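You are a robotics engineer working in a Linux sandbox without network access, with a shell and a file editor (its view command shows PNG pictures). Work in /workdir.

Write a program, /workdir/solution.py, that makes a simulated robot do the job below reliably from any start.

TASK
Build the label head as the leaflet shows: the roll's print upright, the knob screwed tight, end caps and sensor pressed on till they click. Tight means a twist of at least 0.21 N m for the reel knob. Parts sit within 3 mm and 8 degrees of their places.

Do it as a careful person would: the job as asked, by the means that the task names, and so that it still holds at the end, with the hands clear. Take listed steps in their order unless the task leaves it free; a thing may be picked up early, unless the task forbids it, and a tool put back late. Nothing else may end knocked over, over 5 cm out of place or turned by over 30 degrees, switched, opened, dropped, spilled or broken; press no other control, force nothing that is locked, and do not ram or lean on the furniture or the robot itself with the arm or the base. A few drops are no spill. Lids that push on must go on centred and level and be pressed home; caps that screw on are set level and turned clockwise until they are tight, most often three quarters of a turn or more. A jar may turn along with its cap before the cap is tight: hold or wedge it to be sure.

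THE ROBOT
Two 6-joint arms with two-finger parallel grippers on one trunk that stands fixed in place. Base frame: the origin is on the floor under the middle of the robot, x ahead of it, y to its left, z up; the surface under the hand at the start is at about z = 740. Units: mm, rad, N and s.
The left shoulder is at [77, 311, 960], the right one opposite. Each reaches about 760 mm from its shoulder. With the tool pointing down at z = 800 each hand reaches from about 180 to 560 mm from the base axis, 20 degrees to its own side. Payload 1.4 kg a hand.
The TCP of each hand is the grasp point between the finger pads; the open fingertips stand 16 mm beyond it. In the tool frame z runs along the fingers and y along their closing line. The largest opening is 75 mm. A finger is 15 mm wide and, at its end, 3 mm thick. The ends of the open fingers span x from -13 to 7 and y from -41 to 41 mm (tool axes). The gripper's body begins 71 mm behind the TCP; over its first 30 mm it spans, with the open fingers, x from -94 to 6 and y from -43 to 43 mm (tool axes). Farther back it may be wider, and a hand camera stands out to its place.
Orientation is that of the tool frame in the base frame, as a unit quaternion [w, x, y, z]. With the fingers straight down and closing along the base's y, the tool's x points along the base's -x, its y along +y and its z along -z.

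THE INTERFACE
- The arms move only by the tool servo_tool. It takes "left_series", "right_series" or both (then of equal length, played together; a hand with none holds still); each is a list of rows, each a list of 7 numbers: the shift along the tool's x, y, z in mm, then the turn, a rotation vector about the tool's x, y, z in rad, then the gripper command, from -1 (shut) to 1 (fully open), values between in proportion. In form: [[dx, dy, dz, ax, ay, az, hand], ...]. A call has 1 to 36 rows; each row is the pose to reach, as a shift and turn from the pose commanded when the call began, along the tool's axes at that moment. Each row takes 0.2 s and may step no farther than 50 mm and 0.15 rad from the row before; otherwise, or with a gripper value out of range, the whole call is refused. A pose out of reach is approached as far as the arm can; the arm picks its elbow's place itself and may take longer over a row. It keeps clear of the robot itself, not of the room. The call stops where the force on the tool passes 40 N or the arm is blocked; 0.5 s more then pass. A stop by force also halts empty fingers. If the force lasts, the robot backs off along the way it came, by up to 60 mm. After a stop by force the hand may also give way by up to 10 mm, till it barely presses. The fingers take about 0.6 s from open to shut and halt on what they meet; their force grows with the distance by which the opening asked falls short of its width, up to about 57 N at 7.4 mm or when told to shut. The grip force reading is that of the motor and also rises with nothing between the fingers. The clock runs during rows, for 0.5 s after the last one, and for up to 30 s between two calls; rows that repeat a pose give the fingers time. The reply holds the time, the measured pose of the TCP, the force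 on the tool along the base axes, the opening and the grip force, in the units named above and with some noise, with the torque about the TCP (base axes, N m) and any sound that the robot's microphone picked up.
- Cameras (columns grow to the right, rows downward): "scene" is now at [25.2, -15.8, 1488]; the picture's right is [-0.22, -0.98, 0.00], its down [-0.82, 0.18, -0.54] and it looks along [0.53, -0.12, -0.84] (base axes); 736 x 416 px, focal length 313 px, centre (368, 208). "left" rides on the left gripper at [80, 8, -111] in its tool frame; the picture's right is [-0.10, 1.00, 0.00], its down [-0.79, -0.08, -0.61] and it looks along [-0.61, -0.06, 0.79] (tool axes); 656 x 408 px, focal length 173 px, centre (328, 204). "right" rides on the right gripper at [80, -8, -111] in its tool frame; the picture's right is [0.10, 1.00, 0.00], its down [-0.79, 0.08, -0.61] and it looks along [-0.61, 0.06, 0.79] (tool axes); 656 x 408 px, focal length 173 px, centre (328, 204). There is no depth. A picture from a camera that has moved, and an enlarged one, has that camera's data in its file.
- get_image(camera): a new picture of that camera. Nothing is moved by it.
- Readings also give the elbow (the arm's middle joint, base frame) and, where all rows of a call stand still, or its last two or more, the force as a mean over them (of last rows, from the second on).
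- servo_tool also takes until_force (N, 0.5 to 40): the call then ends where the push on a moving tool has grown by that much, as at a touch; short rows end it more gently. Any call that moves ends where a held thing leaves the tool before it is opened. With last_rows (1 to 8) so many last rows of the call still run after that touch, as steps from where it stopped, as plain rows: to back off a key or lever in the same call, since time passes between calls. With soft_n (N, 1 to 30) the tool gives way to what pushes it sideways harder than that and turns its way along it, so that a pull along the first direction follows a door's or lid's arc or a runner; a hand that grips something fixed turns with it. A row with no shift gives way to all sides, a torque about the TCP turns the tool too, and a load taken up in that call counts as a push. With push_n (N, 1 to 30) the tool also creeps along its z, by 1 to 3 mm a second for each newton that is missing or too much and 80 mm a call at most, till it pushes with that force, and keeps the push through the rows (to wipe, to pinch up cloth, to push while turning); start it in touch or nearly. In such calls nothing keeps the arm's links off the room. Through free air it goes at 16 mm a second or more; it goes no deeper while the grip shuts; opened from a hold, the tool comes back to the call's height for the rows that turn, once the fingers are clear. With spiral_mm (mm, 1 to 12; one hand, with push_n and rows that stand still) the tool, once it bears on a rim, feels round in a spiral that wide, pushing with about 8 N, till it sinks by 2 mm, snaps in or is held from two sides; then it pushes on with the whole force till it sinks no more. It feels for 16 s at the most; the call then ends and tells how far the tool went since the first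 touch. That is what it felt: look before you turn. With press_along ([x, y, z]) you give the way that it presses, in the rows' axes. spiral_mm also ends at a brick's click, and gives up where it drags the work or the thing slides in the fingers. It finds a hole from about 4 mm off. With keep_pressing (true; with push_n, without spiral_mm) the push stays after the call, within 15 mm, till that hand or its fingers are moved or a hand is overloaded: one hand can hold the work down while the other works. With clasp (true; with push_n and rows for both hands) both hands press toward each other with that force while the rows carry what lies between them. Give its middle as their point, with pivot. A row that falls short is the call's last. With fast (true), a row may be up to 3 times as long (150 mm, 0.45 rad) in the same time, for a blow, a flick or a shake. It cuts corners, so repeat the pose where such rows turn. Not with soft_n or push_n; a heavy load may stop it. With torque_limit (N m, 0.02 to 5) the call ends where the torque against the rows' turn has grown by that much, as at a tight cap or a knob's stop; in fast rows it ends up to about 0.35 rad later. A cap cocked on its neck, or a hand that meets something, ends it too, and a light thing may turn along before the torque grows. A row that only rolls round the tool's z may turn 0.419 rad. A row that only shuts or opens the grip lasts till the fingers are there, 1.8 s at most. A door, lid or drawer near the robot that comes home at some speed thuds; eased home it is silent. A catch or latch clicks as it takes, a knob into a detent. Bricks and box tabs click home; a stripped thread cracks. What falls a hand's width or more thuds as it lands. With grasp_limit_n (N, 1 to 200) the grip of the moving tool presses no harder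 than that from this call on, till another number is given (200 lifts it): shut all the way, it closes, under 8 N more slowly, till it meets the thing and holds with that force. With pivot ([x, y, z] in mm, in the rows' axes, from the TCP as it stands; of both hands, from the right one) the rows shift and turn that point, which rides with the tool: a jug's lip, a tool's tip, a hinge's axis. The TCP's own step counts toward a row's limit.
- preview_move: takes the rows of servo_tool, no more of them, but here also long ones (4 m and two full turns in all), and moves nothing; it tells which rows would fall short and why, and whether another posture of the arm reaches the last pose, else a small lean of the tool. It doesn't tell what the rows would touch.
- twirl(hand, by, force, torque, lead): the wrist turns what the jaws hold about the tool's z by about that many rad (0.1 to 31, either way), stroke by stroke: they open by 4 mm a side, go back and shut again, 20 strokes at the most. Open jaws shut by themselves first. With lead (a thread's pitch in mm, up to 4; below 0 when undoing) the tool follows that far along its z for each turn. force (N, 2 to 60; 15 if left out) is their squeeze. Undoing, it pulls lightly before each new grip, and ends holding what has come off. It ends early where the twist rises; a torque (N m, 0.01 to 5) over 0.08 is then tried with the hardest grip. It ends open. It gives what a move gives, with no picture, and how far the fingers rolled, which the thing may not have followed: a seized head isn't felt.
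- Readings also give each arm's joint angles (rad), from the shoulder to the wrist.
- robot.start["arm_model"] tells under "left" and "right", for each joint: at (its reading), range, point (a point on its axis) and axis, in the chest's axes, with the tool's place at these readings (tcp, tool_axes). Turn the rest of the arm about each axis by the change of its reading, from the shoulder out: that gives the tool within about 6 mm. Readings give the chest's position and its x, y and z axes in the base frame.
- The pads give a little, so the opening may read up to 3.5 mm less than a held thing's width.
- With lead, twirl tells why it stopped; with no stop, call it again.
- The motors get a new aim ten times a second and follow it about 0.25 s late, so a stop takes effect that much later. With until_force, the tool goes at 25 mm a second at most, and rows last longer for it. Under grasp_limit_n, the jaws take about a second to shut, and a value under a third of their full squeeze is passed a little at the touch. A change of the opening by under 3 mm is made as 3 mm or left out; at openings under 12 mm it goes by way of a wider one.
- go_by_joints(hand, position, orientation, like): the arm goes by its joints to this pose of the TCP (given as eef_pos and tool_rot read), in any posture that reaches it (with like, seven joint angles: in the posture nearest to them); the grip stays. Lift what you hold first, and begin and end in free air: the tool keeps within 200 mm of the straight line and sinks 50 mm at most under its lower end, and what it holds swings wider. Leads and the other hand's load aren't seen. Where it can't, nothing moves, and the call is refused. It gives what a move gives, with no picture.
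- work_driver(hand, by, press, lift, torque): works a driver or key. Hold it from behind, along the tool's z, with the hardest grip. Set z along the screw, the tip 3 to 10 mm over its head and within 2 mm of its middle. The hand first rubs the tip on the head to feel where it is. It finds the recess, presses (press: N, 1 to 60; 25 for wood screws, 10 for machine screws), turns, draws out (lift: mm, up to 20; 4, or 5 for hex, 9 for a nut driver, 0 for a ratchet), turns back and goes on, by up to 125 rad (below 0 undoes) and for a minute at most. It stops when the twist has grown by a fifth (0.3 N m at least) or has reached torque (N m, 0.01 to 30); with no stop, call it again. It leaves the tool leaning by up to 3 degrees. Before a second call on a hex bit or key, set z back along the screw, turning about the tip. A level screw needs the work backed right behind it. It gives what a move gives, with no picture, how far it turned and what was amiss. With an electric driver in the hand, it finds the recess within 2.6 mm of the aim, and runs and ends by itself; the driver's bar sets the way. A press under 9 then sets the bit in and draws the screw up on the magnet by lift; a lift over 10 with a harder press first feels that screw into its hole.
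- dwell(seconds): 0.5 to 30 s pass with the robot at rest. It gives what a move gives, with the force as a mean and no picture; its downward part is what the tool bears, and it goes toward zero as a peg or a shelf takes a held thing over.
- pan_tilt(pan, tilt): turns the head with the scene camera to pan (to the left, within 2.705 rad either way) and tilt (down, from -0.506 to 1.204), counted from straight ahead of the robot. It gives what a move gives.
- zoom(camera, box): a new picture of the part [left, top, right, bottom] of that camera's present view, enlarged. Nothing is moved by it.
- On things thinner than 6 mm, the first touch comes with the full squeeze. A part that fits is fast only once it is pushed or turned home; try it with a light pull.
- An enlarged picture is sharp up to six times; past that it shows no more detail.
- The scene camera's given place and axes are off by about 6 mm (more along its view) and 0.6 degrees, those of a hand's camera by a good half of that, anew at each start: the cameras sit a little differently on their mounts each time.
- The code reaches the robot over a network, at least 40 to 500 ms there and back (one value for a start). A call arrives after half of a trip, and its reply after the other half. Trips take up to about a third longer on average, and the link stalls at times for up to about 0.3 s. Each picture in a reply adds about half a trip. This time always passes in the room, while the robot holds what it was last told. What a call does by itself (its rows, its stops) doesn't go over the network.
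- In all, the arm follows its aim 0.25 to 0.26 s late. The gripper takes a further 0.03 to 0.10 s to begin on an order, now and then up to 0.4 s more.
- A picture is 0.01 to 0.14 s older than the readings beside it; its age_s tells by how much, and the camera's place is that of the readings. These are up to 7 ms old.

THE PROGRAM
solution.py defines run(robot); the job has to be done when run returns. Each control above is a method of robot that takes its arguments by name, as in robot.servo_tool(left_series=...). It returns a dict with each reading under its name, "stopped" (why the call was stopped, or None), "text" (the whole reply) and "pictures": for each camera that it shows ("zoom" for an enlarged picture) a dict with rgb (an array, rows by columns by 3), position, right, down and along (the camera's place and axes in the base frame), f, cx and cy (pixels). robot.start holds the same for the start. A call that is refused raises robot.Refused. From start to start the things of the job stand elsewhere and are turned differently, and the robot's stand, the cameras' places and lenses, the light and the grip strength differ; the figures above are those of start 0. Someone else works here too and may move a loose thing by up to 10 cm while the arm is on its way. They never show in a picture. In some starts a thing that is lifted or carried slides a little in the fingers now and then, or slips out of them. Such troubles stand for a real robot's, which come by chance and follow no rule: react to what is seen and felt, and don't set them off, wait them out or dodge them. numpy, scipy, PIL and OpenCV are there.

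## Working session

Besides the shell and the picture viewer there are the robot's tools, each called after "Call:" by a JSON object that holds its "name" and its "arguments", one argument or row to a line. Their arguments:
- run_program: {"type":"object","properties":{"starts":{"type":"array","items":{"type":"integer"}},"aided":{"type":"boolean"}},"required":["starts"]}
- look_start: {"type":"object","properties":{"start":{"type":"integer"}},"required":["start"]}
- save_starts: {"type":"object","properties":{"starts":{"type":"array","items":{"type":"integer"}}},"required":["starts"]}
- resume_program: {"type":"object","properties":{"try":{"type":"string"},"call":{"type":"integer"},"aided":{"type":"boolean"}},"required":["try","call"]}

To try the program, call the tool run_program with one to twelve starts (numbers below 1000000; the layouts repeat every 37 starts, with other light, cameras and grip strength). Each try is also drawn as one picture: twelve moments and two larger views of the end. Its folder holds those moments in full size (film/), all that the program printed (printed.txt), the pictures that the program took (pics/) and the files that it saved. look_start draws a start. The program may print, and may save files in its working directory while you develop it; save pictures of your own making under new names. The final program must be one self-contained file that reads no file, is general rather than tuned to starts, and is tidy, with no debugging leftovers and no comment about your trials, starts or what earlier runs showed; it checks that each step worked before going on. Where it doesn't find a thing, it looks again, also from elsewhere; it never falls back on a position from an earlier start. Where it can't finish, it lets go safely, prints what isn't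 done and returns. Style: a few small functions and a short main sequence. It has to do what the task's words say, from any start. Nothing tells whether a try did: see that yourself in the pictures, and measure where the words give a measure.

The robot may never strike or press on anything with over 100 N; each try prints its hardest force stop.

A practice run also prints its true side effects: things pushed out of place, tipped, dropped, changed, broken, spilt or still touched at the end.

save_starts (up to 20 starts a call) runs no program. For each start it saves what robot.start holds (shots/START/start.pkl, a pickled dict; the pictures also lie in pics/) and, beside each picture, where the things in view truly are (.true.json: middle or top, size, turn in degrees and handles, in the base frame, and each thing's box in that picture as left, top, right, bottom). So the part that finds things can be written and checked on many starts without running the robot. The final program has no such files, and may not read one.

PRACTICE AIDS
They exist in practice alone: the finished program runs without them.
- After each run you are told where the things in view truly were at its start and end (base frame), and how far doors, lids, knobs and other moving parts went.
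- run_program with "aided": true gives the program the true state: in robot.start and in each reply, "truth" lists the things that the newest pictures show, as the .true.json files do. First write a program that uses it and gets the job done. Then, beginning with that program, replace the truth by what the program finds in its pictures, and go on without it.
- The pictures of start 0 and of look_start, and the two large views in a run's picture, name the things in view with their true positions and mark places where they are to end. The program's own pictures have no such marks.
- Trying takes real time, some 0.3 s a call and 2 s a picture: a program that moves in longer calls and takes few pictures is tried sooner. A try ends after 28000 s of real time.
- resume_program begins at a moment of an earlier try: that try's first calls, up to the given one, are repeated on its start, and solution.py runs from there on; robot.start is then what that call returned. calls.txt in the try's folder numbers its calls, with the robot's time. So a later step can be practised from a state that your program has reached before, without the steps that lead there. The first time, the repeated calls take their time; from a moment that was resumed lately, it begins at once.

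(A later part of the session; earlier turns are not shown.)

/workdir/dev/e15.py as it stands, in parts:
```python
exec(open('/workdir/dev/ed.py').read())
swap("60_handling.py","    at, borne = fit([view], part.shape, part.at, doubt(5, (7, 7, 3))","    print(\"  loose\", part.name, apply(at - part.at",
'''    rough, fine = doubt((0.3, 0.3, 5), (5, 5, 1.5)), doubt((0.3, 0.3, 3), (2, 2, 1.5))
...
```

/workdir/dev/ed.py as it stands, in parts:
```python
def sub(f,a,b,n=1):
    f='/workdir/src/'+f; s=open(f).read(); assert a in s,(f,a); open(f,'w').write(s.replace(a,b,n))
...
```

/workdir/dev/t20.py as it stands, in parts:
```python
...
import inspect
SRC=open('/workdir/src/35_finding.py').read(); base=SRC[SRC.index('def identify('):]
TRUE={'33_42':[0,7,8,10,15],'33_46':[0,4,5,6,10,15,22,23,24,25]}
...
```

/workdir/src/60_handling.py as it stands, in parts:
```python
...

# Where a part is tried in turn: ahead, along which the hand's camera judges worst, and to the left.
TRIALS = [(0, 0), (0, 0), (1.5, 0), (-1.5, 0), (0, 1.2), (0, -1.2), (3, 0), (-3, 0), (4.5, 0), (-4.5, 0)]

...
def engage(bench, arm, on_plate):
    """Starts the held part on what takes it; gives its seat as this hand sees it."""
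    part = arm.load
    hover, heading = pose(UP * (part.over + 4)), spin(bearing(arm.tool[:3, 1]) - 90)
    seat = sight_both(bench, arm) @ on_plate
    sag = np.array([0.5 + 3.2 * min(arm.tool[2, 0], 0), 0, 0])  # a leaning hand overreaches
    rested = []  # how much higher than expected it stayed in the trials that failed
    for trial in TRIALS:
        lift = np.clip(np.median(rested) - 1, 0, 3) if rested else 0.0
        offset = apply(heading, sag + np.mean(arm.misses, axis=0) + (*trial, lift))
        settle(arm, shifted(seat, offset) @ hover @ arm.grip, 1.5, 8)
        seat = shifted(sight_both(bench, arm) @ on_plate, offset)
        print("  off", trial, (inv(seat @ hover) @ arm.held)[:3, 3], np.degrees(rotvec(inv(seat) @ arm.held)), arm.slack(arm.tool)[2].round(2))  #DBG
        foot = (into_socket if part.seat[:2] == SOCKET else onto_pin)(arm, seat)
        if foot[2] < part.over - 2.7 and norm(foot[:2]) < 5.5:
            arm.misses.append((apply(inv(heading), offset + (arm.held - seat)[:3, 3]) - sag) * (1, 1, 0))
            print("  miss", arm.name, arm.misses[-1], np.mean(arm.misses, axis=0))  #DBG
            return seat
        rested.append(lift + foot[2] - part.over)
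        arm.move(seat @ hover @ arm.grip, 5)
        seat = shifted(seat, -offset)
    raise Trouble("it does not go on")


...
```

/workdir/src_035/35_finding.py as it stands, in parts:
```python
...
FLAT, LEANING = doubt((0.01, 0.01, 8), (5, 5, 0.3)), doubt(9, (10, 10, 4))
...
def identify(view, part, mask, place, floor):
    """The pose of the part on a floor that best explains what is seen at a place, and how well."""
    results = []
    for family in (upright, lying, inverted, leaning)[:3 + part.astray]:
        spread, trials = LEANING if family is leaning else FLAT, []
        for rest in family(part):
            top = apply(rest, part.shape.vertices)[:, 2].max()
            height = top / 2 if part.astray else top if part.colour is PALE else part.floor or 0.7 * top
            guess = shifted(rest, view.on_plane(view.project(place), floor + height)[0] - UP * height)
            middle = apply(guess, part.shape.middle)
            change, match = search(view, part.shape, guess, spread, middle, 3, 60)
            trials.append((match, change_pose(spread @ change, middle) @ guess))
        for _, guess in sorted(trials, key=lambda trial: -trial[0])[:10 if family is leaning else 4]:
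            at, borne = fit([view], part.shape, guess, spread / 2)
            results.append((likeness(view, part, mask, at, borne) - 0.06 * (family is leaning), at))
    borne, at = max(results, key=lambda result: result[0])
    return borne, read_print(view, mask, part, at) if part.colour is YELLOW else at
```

Call:
{"name": "resume_program", "arguments": {
  "try": "036_start25",
  "call": 452
}}

```text
start 25: the program ran to its end; ended at 1070 s after 116 calls; force stops 0; side effects: none; picture: runs/037_start25/film.png
truly, at the start (base frame, mm): label head plate middle [472.0, -61.0, 786.0], turned -92.0 degrees; reel hub middle [618.0, 50.0, 762.0], turned -160.0 degrees; narrow label roll middle [714.0, 236.0, 760.0], turned 163.0 degrees; reel disc middle [445.0, 170.0, 747.0], turned 158.0 degrees; guide roller middle [299.0, 4.0, 761.0], turned 145.0 degrees; guide roller middle [352.0, 25.0, 761.0], turned -175.0 degrees; drive roller middle [309.0, -223.0, 761.0], turned 58.0 degrees; card core middle [346.0, -48.0, 761.0], turned 106.0 degrees; peel block middle [427.0, -391.0, 761.0], turned 7.0 degrees; reel knob middle [385.0, 291.0, 748.0], turned -6.0 degrees; end cap middle [634.0, -117.0, 747.0], turned -44.0 degrees; end cap middle [548.0, -481.0, 747.0], turned -145.0 degrees; gap sensor middle [405.0, -271.0, 749.0], turned 19.0 degrees
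truly, at the end (base frame, mm): label head plate middle [473.0, -61.0, 786.0], turned -93.0 degrees; reel hub middle [497.0, 27.0, 781.0], turned 116.0 degrees; narrow label roll middle [497.0, 27.0, 782.0], turned 84.0 degrees; reel disc middle [497.0, 27.0, 811.0], turned 28.0 degrees; guide roller middle [429.0, -29.0, 780.0], turned -8.0 degrees; guide roller middle [513.0, -52.0, 780.0], turned 112.0 degrees; drive roller middle [496.0, -108.0, 780.0], turned 87.0 degrees; card core middle [504.0, -169.0, 780.0], turned -93.0 degrees; peel block middle [423.0, -159.0, 777.0], turned 88.0 degrees; reel knob middle [497.0, 27.0, 827.0], turned -175.0 degrees; end cap middle [430.0, -29.0, 808.0], turned -127.0 degrees; end cap middle [514.0, -51.0, 808.0], turned -94.0 degrees; gap sensor middle [427.0, -89.0, 780.0], turned -93.0 degrees
......................................................................................................................................................................................................................................................................................................................................................................................................................................................................................................................................................................................................................................................................................................................................................................................................................................................................................................................................................................................................................................................................................................................................................................................................................................................................................................................................................................................................................................................................................................................................................................................................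.............................................................................................................................................................................................................................................................................................................................................................................................................................................................................................................................................................................................................................................................................................................................................................................................................................................................................................................................................................................................
```

```bash
cd /workdir && awk '/=== LIVE/{f=1} f' runs/037_start25/printed.txt | grep -E "plan|turn|Another|^  off|bear|seated" | cut -c1-130 | head -40; echo "036_start20 490" > dev/resume.txt; grep -nE "snap 1(19|20|21|22|23) " runs/036_start20/printed.txt
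```

```text
  turn 0.88 0.95 -30
Another try (drive roller): it lies otherwise than it seemed.
  plan drive roller right tilt 12 12 h 18 cost 2.0 0.0 from [339.  33. 741.] to [ 499. -107.  759.]
  turn 0.95 0.9 -13
  turn 0.96 0.9 13
  off (0, 0) [-1.77  0.13 -1.61] [-0.1   0.35 -0.19] 0.73
  bear 32.5 3.0 [-0.7  -0.6  23.02] [-0.23  0.52 -0.29] [-1.9 -1.1 -0.4] False
  bear -1.0 0 [ 0.87 -0.05  0.57] [ 0.09 -0.06 -0.22] [2.9 0.8 0.6] False
  bear -1.0 3.0 [ 0.39 -0.09 -0.27] [ 0.05  0.09 -0.23] [-1.3 -1.2  2.2] False
  seated drive roller [ 0.51 -0.31 -0.15] [ 0.06  0.34 -0.06] 0.97
    snap 103 seated call 482
  plan peel block right tilt 0 0 h 18 cost 0.0 0.0 from [ 433. -392.  740.] to [ 428. -161.  756.]
  off (0, 0) [-0.39  1.17 -0.48] [ 0.18 -0.37 -0.25] 1.33
  bear 19.5 3.0 [ 0.76 -1.39 22.39] [-0.27 -0.03  0.12] [ 0.9 -0.1  4.9] False
  off (0, 0) [ 1.15  0.24 -1.91] [0.08 0.27 0.32] 1.32
  bear 19.5 3.0 [ 0.43  1.14 17.01] [ 0.03 -0.23 -0.2 ] [ 0.3 -0.8  0.8] False
  bear -1.0 0 [ 0.27 -0.18  5.22] [-0.22 -0.16 -0.21] [-0.2  0.   0.3] False
  bear 2.2 3.0 [0.13 0.78 0.57] [ 0.11 -0.15 -0.2 ] [-0.1 -0.9 -0.9] False
  seated peel block [0.5  0.28 0.71] [0.12 0.02 0.05] 1.0
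    snap 114 seated call 514
  plan gap sensor right tilt -39 51 h 22 cost 16.0 16.3 from [ 402. -249.  749.] to [ 536. -300.  740.]
  plan gap sensor right tilt 12 12 h 22 cost 2.3 0.0 from [ 540. -301.  740.] to [430. -89. 756.]
  off (0, 0) [ 1.04  1.01 -0.3 ] [ 0.19 -0.57 -0.27] 1.25
  bear 3.0 3.0 [ 2.29 -0.08  2.48] [ 0.84 -0.53 -0.41] [ 0.3 -1.   0.7] False
  bear -0.5 3.0 [ 1.89 -0.41  1.98] [ 0.6  -0.3  -0.29] [-0.9 -1.1  2.1] False
  bear 2.0 6 [ 2.14 -0.43  1.94] [ 0.36 -0.39 -0.27] [0.3 0.3 4.9] False
  bear 1.9 9 [ 1.82 -0.89  1.64] [ 0.28 -0.31 -0.26] [-0.2 -0.5  9.6] False
  bear 1.6 12 [ 2.83 -0.53  1.24] [ 0.28 -0.32 -0.26] [ 1.   1.3 10.9] False
  bear 1.2 15 [ 2.02 -1.46  0.04] [-0.03 -0.65 -0.15] [ 1.3  0.1 12.2] True
  bear 0.0 0.0 [2.13 0.67 1.48] [ 0.5  -0.22 -0.44] [ 3.8  0.7 -0.4] True
  seated gap sensor [ 0.31 -0.35  1.71] [-0.54  0.08 -0.21] 0.88
    snap 127 seated call 565
539:    snap 119 held call 484
541:    snap 120 wide call 484
544:    snap 121 held call 487
546:    snap 122 wide call 487
554:    snap 123 held call 495
```

```bash
cd /workdir && echo "036_start20 488" > dev/resume.txt
```

```text
(no output)
```

Call:
{"name": "resume_program", "arguments": {
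  "try": "036_start20",
  "call": 488
}}

```text
start 20: the program ran to its end; ended at 948 s after 23 calls; force stops 0; side effects: none; picture: runs/038_start20/film.png
truly, at the start (base frame, mm): label head plate middle [334.0, -131.0, 786.0], turned -77.0 degrees; reel hub middle [444.0, 158.0, 762.0], turned -11.0 degrees; narrow label roll middle [396.0, 302.0, 760.0], turned -24.0 degrees; reel disc middle [570.0, -241.0, 747.0], turned -143.0 degrees; guide roller middle [466.0, -97.0, 761.0], turned -93.0 degrees; guide roller middle [584.0, 20.0, 761.0], turned -92.0 degrees; drive roller middle [304.0, -465.0, 761.0], turned -47.0 degrees; card core middle [459.0, -416.0, 761.0], turned -125.0 degrees; peel block middle [472.0, -301.0, 761.0], turned 108.0 degrees; reel knob middle [425.0, 384.0, 748.0], turned -32.0 degrees; end cap middle [550.0, -359.0, 747.0], turned -61.0 degrees; end cap middle [439.0, -482.0, 747.0], turned 102.0 degrees; gap sensor middle [345.0, -375.0, 749.0], turned 120.0 degrees
truly, at the end (base frame, mm): label head plate middle [334.0, -131.0, 786.0], turned -77.0 degrees; reel hub middle [333.0, -39.0, 781.0], turned -4.0 degrees; narrow label roll middle [333.0, -39.0, 782.0], turned -60.0 degrees; reel disc middle [333.0, -38.0, 811.0], turned 58.0 degrees; guide roller middle [284.0, -112.0, 780.0], turned -119.0 degrees; guide roller middle [370.0, -110.0, 780.0], turned -143.0 degrees; drive roller middle [369.0, -169.0, 780.0], turned 14.0 degrees; card core middle [393.0, -226.0, 780.0], turned 129.0 degrees; peel block middle [314.0, -238.0, 777.0], turned -77.0 degrees; reel knob middle [333.0, -39.0, 827.0], turned 123.0 degrees; end cap middle [283.0, -112.0, 808.0], turned 156.0 degrees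; end cap middle [370.0, -110.0, 808.0], turned 147.0 degrees; gap sensor middle [297.0, -171.0, 780.0], turned -77.0 degrees
..................................................................................................................................................................................................................................................................................................................................................................................................................................................................................................................................................................................................................................................................................................................................................................................................................................................................................................................................................................................................................................................................................................................................................................................................................................................................................................................................................................................................................................................................................................................................................................................................................................................................................................................................................................................................................................................................................................................................................................................................................................................................................................................................................................................................................................................................................................................................................................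.................................................................................................................................................................................................................................
```

```bash
cd /workdir && awk '/=== LIVE/{f=1} f' runs/038_start20/printed.txt | grep -E "plan|turn|Another|^  off|bear|seated" | cut -c1-130 | head -40
```

```text
  bear 3.0 3.0 [ 2.54 -1.83 10.48] [-0.51 -1.11 -0.12] [-0.4 -0.4 10.3] False
  off (0, 0) [-2.68 -0.44 -1.11] [-0.14  1.1   0.69] 0.78
  bear 3.0 3.0 [ 1.73 -0.44  2.57] [-0.58 -0.8   0.02] [0.9 0.7 0.7] False
  bear -0.4 3.0 [ 0.63 -0.57  2.  ] [-0.11 -0.29 -0.17] [ 0.4 -0.2  5.8] False
  bear 2.0 6 [ 0.89 -0.67  1.99] [-0.17 -0.2  -0.08] [-0.3 -0.8  6.8] False
  bear 2.0 9 [ 1.19 -0.89  2.3 ] [-0.11 -0.29 -0.09] [ 0.9 -0.1  6.9] False
  bear 2.3 12 [ 1.19 -1.14  2.14] [-0.35 -0.35  0.01] [ 0.1 -0.8 11.1] False
  bear 2.1 15 [ 1.24 -1.45  2.09] [-0.51 -0.33  0.03] [-0.5  0.1 13.5] False
  bear 2.1 18 [ 1.37 -1.73  0.89] [-0.47 -0.57  0.02] [ 0.6 -2.9 15.1] True
  bear 0.9 0.0 [ 0.59 -0.33  0.97] [-0.26 -0.28  0.01] [-0.6  0.1 -0.2] True
  seated gap sensor [ 0.82 -0.42  1.75] [-0.67 -0.36 -0.46] 0.86
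    snap 126 seated call 508
```

```bash
cd /workdir && for d in runs/036_start* runs/035_start*; do echo "${d##*/}: $(grep -E '^  (range|stroke|tighten)' $d/printed.txt | awk '$1=="range"{printf "range %s..%s | ",$2,$3} $1=="stroke"{n++; for(i=1;i<=NF;i++) if($i ~ /\]$/){t=$(i+1); break}; s=s" "t; last=$2; tt=""} $1=="tighten"{tt=tt" "$4"("sprintf("%.1f",$3-$2)")"} END{print n" strokes, idle"s" | at "last":"tt}')"; done | cut -c1-330
```

```text
036_start20: range 135..-85 | 11 strokes, idle 0.02 0.02 0.03 0.06 0.02 0.05 0.07 -0.0 0.06 0.01 -0.03 | at 21: 0.02(-18.1) 0.09(-15.7) 0.16(-14.3) 0.13(-12.4) 0.2(-10.8) 0.16(-8.9) 0.12(-7.3) 0.17(-5.5) 0.24(-4.1) 0.34(-2.8) 0.29(-1.0) 0.25(0.9) 0.26(2.6) 0.39(4.1) 0.42(5.7)
036_start21: range 80..-15 | 25 strokes, idle 0.02 -0.01 0.1 0.04 0.09 0.03 0.05 0.04 0.04 0.06 0.07 0.05 0.07 0.03 0.08 0.09 0.0 0.04 0.06 0.08 0.05 0.05 0.03 -0.09 -0.07 | at 79: -0.07(-76.1) 0.1(-74.2) 0.14(-72.4) 0.19(-71.0) 0.06(-69.0) 0.21(-67.3) 0.39(-66.1) 0.13(-64.2) 0.14(-62.7) 0.2(-60.7) 0.27(-59.5) 0.29(-58.0) 0.29(-
036_start22: range 90..-140 | 10 strokes, idle 0.04 0.02 0.1 0.08 0.1 0.02 0.08 0.07 0.03 -0.02 | at -105: -0.02(107.9) -0.0(110.1) 0.13(111.7) 0.06(113.2) 0.24(115.1) 0.0(116.3) 0.13(118.0) 0.13(119.7) 0.17(120.7) 0.12(122.9) 0.35(124.4) 0.29(126.2) 0.22(127.4) 0.18(129.1) 0.13(131.0) 0.25(132.3) 0.23(134.0) 0.26(135.4) 0.35(13
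036_start23: range 95..-15 | 21 strokes, idle -0.03 0.08 0.06 -0.01 0.11 0.05 -0.01 0.09 0.05 0.05 -0.02 0.04 0.08 -0.01 0.05 0.03 0.07 0.07 0.06 0.04 -0.07 | at 5: 0.01(-2.5) 0.26(-0.2) 0.12(1.0) 0.29(3.1) 0.11(4.3) 0.09(5.8) 0.12(7.2) 0.19(8.8) 0.23(10.3) 0.21(11.6) 0.19(13.3) 0.17(15.1) 0.38(16.5) 0.54(18.5)
036_start24: range 85..-10 | 25 strokes, idle -0.08 0.06 0.06 0.08 0.09 0.1 0.02 0.09 0.02 0.03 0.1 0.05 0.02 0.06 0.08 0.01 0.09 0.06 0.08 0.06 0.03 0.12 0.03 0.06 -0.08 | at 81: 0.09(-78.1) 0.04(-76.7) 0.07(-74.9) 0.05(-73.5) 0.08(-72.3) 0.21(-70.3) 0.1(-68.4) 0.1(-67.0) 0.08(-65.2) 0.32(-63.8) 0.39(-61.9) 0.16(-60.5) 0.24(-59
036_start25: range 110..-45 | 15 strokes, idle 0.03 0.06 0.02 0.03 0.05 0.06 0.02 0.01 0.05 0.08 0.02 0.08 -0.01 0.04 -0.05 | at -9: 0.07(11.4) 0.11(13.8) 0.14(15.1) 0.08(16.5) 0.12(18.4) 0.16(20.1) 0.04(21.4) 0.22(22.7) 0.15(24.2) 0.15(26.2) 0.28(27.7) 0.12(29.2) 0.26(30.7) 0.24(32.6) 0.33(33.9) 0.36(35.8) 0.32(37.4) 0.35(38.9)
036_start26: range 170..-50 | 11 strokes, idle 0.05 0.03 0.01 0.05 0.06 0.06 0.06 0.03 0.06 -0.02 -0.05 | at 25: -0.03(-22.2) 0.02(-19.8) 0.14(-17.7) 0.08(-16.2) 0.06(-15.0) 0.04(-13.0) 0.1(-11.6) 0.08(-10.2) 0.19(-7.9) 0.21(-6.8) 0.18(-5.0) 0.17(-3.4) 0.19(-1.8) 0.31(-0.2) 0.31(1.4) 0.16(2.9) 0.28(4.6) 0.4(5.7) 0.27(7.8) 0.27(9
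035_start48: range 95..-20 | 21 strokes, idle 0.06 -0.0 0.03 0.05 0.06 0.05 0.06 0.05 0.02 0.02 0.05 0.07 0.06 0.09 0.06 0.05 0.0 0.05 0.05 -0.04 -0.25 | at 94: 0.09(-91.4) 0.28(-88.9) 0.61(-87.1) 0.23(-84.9)
035_start49: range 90..-10 | 24 strokes, idle 0.04 0.04 0.01 -0.0 0.03 0.07 0.04 0.09 0.03 0.02 0.02 0.05 0.0 0.04 0.01 0.06 0.11 0.05 0.07 0.03 0.02 0.08 -0.01 -0.14 | at 88: -0.09(-85.4) 0.13(-82.8) 0.45(-81.0) 0.48(-79.5)
035_start54: range 200..-20 | 11 strokes, idle 0.03 0.04 0.08 0.06 0.04 0.01 0.06 0.05 0.02 0.04 -0.01 | at 23: 0.03(-20.2) 0.11(-18.1) 0.08(-15.8) 0.13(-14.2) 0.26(-12.5) 0.15(-10.6) 0.18(-9.1) 0.18(-7.6) 0.26(-6.4) 0.31(-4.6) 0.29(-2.7) 0.34(-1.0) 0.35(0.6) 0.36(2.0)
035_start55: range 115..-30 | 16 strokes, idle -0.03 -0.0 0.02 0.03 0.08 0.04 0.05 0.07 -0.03 -0.02 0.08 0.02 0.04 0.0 0.09 0.06 | at 1: 0.03(1.6) 0.16(3.6) 0.04(5.2) 0.13(6.6) 0.04(8.3) 0.19(10.0) 0.18(11.5) 0.18(13.2) 0.29(14.5) 0.25(16.3) 0.21(17.8) 0.28(19.6) 0.31(21.1) 0.29(23.2) 0.37(24.0) 0.52(25.9)
035_start56: range 100..-105 | 12 strokes, idle 0.05 0.05 0.08 0.06 0.09 0.1 0.01 0.01 0.08 0.04 0.05 -0.03 | at 74: 0.0(-71.0) 0.04(-68.9) 0.2(-67.1) 0.16(-65.8) 0.2(-64.1) 0.04(-62.2) 0.1(-61.2) 0.22(-59.2) 0.19(-57.5) 0.21(-56.1) 0.27(-54.1) 0.29(-52.4) 0.45(-50.8) 0.51(-49.2)
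035_start75: range 90..-35 | 19 strokes, idle -0.01 0.05 0.06 0.03 0.06 0.05 -0.0 0.03 0.06 -0.07 0.03 0.03 0.09 -0.04 0.04 -0.0 -0.04 0.05 0.03 | at 47: 0.01(-43.8) 0.26(-41.4) 0.18(-39.8) 0.25(-38.2) 0.14(-36.6) 0.21(-34.9) 0.25(-33.4) 0.42(-31.8) 0.28(-30.2) 0.28(-28.4) 0.21(-26.9) 0.37(-25.1) 0.36(-23.5) 0.37(-21.9)
```

```bash
cd /workdir && cat > dev/e16.py <<'E'
exec(open('/workdir/dev/ed.py').read())
sub("60_handling.py","# Where a part is tried in turn: ahead, along which the hand's camera judges worst, and to the left.\nTRIALS =","# Where a part is offered in turn: ahead, along which the hand's camera judges worst, and to the left.\nNUDGES =")
sub("60_handling.py","    rested = []  # how much higher than expected it stayed in the trials that failed\n    for trial in TRIALS:","    rested = []  # how much higher than expected it stayed where it did not go on\n    for nudge in NUDGES:")
sub("60_handling.py","(*trial, lift)","(*nudge, lift)")
sub("60_handling.py",'print("  off", trial,','print("  off", nudge,')
sub("35_finding.py","spread, trials = LEANING if family is leaning else FLAT, []","spread, guesses = LEANING if family is leaning else FLAT, []")
sub("35_finding.py","trials.append((match,","guesses.append((match,")
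sub("35_finding.py","sorted(trials, key=lambda trial: -trial[0])","sorted(guesses, key=lambda rated: -rated[0])")
E
python dev/e16.py
cat > dev/final.sh <<'E'
#!/bin/bash
cd /workdir && cat src/*.py | grep -v '#DBG' > dev/final.py && python dev/lint.py dev/final.py
E
cat > dev/lint.py <<'E'
import ast,sys,re,builtins
src=open(sys.argv[1]).read(); tree=ast.parse(src); lines=src.split('\n')
print(len(lines),'lines; longer than 120:',[i+1 for i,l in enumerate(lines) if len(l)>120])
loads=[n.id for n in ast.walk(tree) if isinstance(n,ast.Name) and isinstance(n.ctx,ast.Load)]
attrs=[n.attr for n in ast.walk(tree) if isinstance(n,ast.Attribute) and isinstance(n.ctx,ast.Load)]
top=set()
for n in tree.body:
    if isinstance(n,(ast.FunctionDef,ast.ClassDef)): names=[n.name]
    elif isinstance(n,(ast.Import,ast.ImportFrom)): names=[a.asname or a.name for a in n.names]
    else: names=[x.id for x in ast.walk(n) if isinstance(x,ast.Name) and isinstance(x.ctx,ast.Store)]
    for x in names:
        if x in top: print('twice',x)
        top.add(x)
        if x not in loads and x!='run': print('unused global',x)
stores={n.id for n in ast.walk(tree) if isinstance(n,ast.Name) and isinstance(n.ctx,ast.Store)}|{n.arg for n in ast.walk(tree) if isinstance(n,ast.arg)}|{n.name for n in ast.walk(tree) if isinstance(n,(ast.FunctionDef,ast.ExceptHandler))}
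print('undefined',set(loads)-top-stores-set(dir(builtins)))
for f in ast.walk(tree):
    if isinstance(f,ast.FunctionDef):
        st={n.id for n in ast.walk(f) if isinstance(n,ast.Name) and isinstance(n.ctx,ast.Store)}|{a.arg for a in f.args.args}
        ld={n.id for n in ast.walk(f) if isinstance(n,ast.Name) and isinstance(n.ctx,ast.Load)}
        if st-ld-{'_','self'}: print('unused in',f.name,st-ld-{'_','self'})
        if st&top: print('shadows in',f.name,st&top)
        if f.end_lineno-f.lineno>26: print('long',f.name,f.end_lineno-f.lineno+1)
    if isinstance(f,ast.ClassDef):
        for g in f.body:
            if isinstance(g,ast.FunctionDef) and g.name not in attrs and not g.name.startswith('__'): print('unused method',g.name)
for a in {n.attr for n in ast.walk(tree) if isinstance(n,ast.Attribute) and isinstance(n.ctx,ast.Store)}-set(attrs): print('unused attr',a)
for i,l in enumerate(lines):
    if re.match(r'(def|class|@|# ---)',l) and not lines[i-1].startswith(('@','#')) and not (lines[i-1]=='' and (lines[i-2]=='' or lines[i-2].startswith('# ---')) and (lines[i-3]!='' or lines[i-2]!='')): print('spacing',i+1,l[:40])
    if 'print(' in l or l!=l.rstrip(): print(i+1,l)
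E
chmod +x dev/final.sh; dev/final.sh
```

```text
1652 lines; longer than 120: [270, 415, 669, 692, 721, 753, 775, 824, 839, 861, 867, 930, 985, 1004, 1040, 1061, 1084, 1112, 1124, 1177, 1232, 1325, 1385, 1442, 1502]
undefined set()
shadows in steps_to {'k'}
long fit 28
shadows in blobs {'k'}
shadows in over_table {'k'}
shadows in plan {'take'}
shadows in fingertips_on {'k'}
shadows in plan_drag {'k'}
shadows in drag {'k'}
shadows in bear_down {'k'}
shadows in outline {'k'}
shadows in edge_distance {'k'}
shadows in edge_offsets {'grid'}
shadows in seek {'k'}
709 def read_print(view, mask, part, at):
748     return borne, read_print(view, mask, part, at) if part.colour is YELLOW else at
spacing 1208 # --------------------------------------
1629             print(f"Another try ({thing.name}): {trouble}.")
1648         print(f"Stopped: {trouble}. Not fitted: {', '.join(p.name for p in bench.parts if not p.done)}.")
```

```bash
cd /workdir && awk 'length>120{print FILENAME":"FNR": "$0}' src/*.py | grep -v '#DBG' | sed 's#src/##'; tail -c 200 src/50_planning.py | cat -A | tail -4; for f in src/*.py; do echo -n "$f "; tail -3 $f | awk '{printf "%d ", length}'; echo; done
```

```text
15_parts.py:105:         Part("peel block", Shape(Prism((25.9, 8.9), 0, 41.7), Prism(3.6, 41.7, at=(16, 0)), Prism(3.6, 41.7, at=(-16, 0))),
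30_arm.py:8: LIMITS = np.array([[-1.3, -1.53, STRAIGHT, -3.1, -1.53, -2.05], [2.5, 2.05, 1.48, -0.035, 1.53, 2.05]])  # of the left arm
35_finding.py:75:     paper = colour_mask(view, table, WHITE) & table_top(view, table) & ~silhouette(view, apply(plate, PLATE.vertices), 1)
35_finding.py:98:     sides = [pose(turn=(0, np.pi / 2, 0)) @ spin(turn) for turn in ((90, 0) if part.astray and part.period == 180 else (90,))]
35_finding.py:127:     """How well the part at a pose explains a view, which shows its colour in a mask and bears out a share of its edges."""
40_bench.py:3: SHELF = np.r_[grid([168], np.arange(-420, 421, 15), np.arange(805, 906, 10)), grid((100, 134), np.arange(-420, 421, 20), (860, 900)),
40_bench.py:25:         solids = [s for p in self.parts if p.at is not None and p.name != part.name for s in placed(p.shape.solids, p.at)]
40_bench.py:75:         self.leaflet, _ = fit([view], LEAFLET, self.leaflet, doubt((0.2, 0.5, 1), (3, 3, 0.5)), self.leaflet[:3, 3], rough=False)
40_bench.py:90:         patches = cv2.morphologyEx(view.edges & around & ~np.bitwise_or.reduce(known), cv2.MORPH_CLOSE, np.ones((21, 21)))
40_bench.py:112:             mask = colour_mask(whole, table, part.colour) & self.uncovered(whole, part.astray and part.colour not in DULL)
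40_bench.py:118:                 if best > 0.78 or any(k[row, column] for k in known) or min(norm(place - a.base) for a in self.arms) > 850:
50_planning.py:50:         costs += 12 * (norm((tools - failure)[:, :2, 3], axis=1) < 40) * ((tools * failure)[:, :3, :3].sum(axis=(1, 2)) > 2.94)
50_planning.py:105:     best, rows = best_grips(part, seat, costs, cloud[norm(cloud[:, :2] - seat[:2, 3], axis=1) > 40], approach_height(part))
50_planning.py:124:     """The next carry toward the part's seat, if there is a way: the arm, the grip, the goal, and whether that is the seat.
50_planning.py:161:         tool = shifted(tool, np.r_[part.middle[:2], top] - corners[corners[:, 2] < corners[:, 2].min() + 1].mean(axis=0))
50_planning.py:182:     pulls = [p for p in pulls if min(norm(cloud - part.middle - p / k, axis=1).min() for k in (1, 2)) > part.shape.radius + 8]
50_planning.py:207:     near = {p: norm(p.middle - part.middle) for p in bench.parts if p.at is not None and not (p is part or p.done or p.started)}
50_planning.py:235:     for shift, lean in sorted(grid((0, -25, -50, -90, 30, 70), (0, 6, 12, 20, 30)), key=lambda a: abs(a[0]) + 2.5 * a[1]):
50_planning.py:247:     time = np.cumsum([0] + [max(norm(b[:3, 3] - a[:3, 3]) / 36, norm(rotvec(inv(a) @ b)) / 0.11, abs(turns).max() / 0.18, 1e-6)
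55_calibration.py:13:     options = (T for pull in range(0, 300, 30) for T in raised(arm, shifted(tool, apply(spin(line_up), (-pull, 0, 0))), level))
60_handling.py:27:         other, better = max((fit([view], part.shape, at @ spin(turn), fine, rough=False) for turn in (-45, -30, -15, 15, 30)),
60_handling.py:128:     path = [shifted(tool, UP * height) for height in (4, 2, 0, -1, -2)] + [shifted(tool, pull * k / 16 - 2 * UP) for k in range(17)]
60_handling.py:193:         return change_pose(np.r_[lean, side * slide + UP * (arm.load.over + height)], side * (*arm.load.shape.prisms[0].size, 0))
60_handling.py:252:     views[1].blinds += [s for p in bench.parts if p.done and p.seat[:2] != part.seat[:2] for s in placed(p.shape.solids, p.at)]
65_screwing.py:30:         knobs = [self.knob(turn) for turn in np.linspace(self.turn, to, int(abs(to - self.turn) / (7 if shut else 8)) + 2)]
    if norm(arm.tool[:3, 3] - goal[:3, 3]) > 40:$
        travel(bench, arm, goal)$
$
$
src/00_head.py 34 0 0 
src/10_geometry.py 49 0 0 
src/15_parts.py 84 0 0 
src/20_vision.py 67 0 0 
src/30_arm.py 71 0 0 
src/35_finding.py 83 0 0 
src/40_bench.py 45 0 0 
src/50_planning.py 32 0 0 
src/55_calibration.py 37 71 15 
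src/60_handling.py 44 0 0 
src/65_screwing.py 43 0 0 
src/70_main.py 26 46 32 
```

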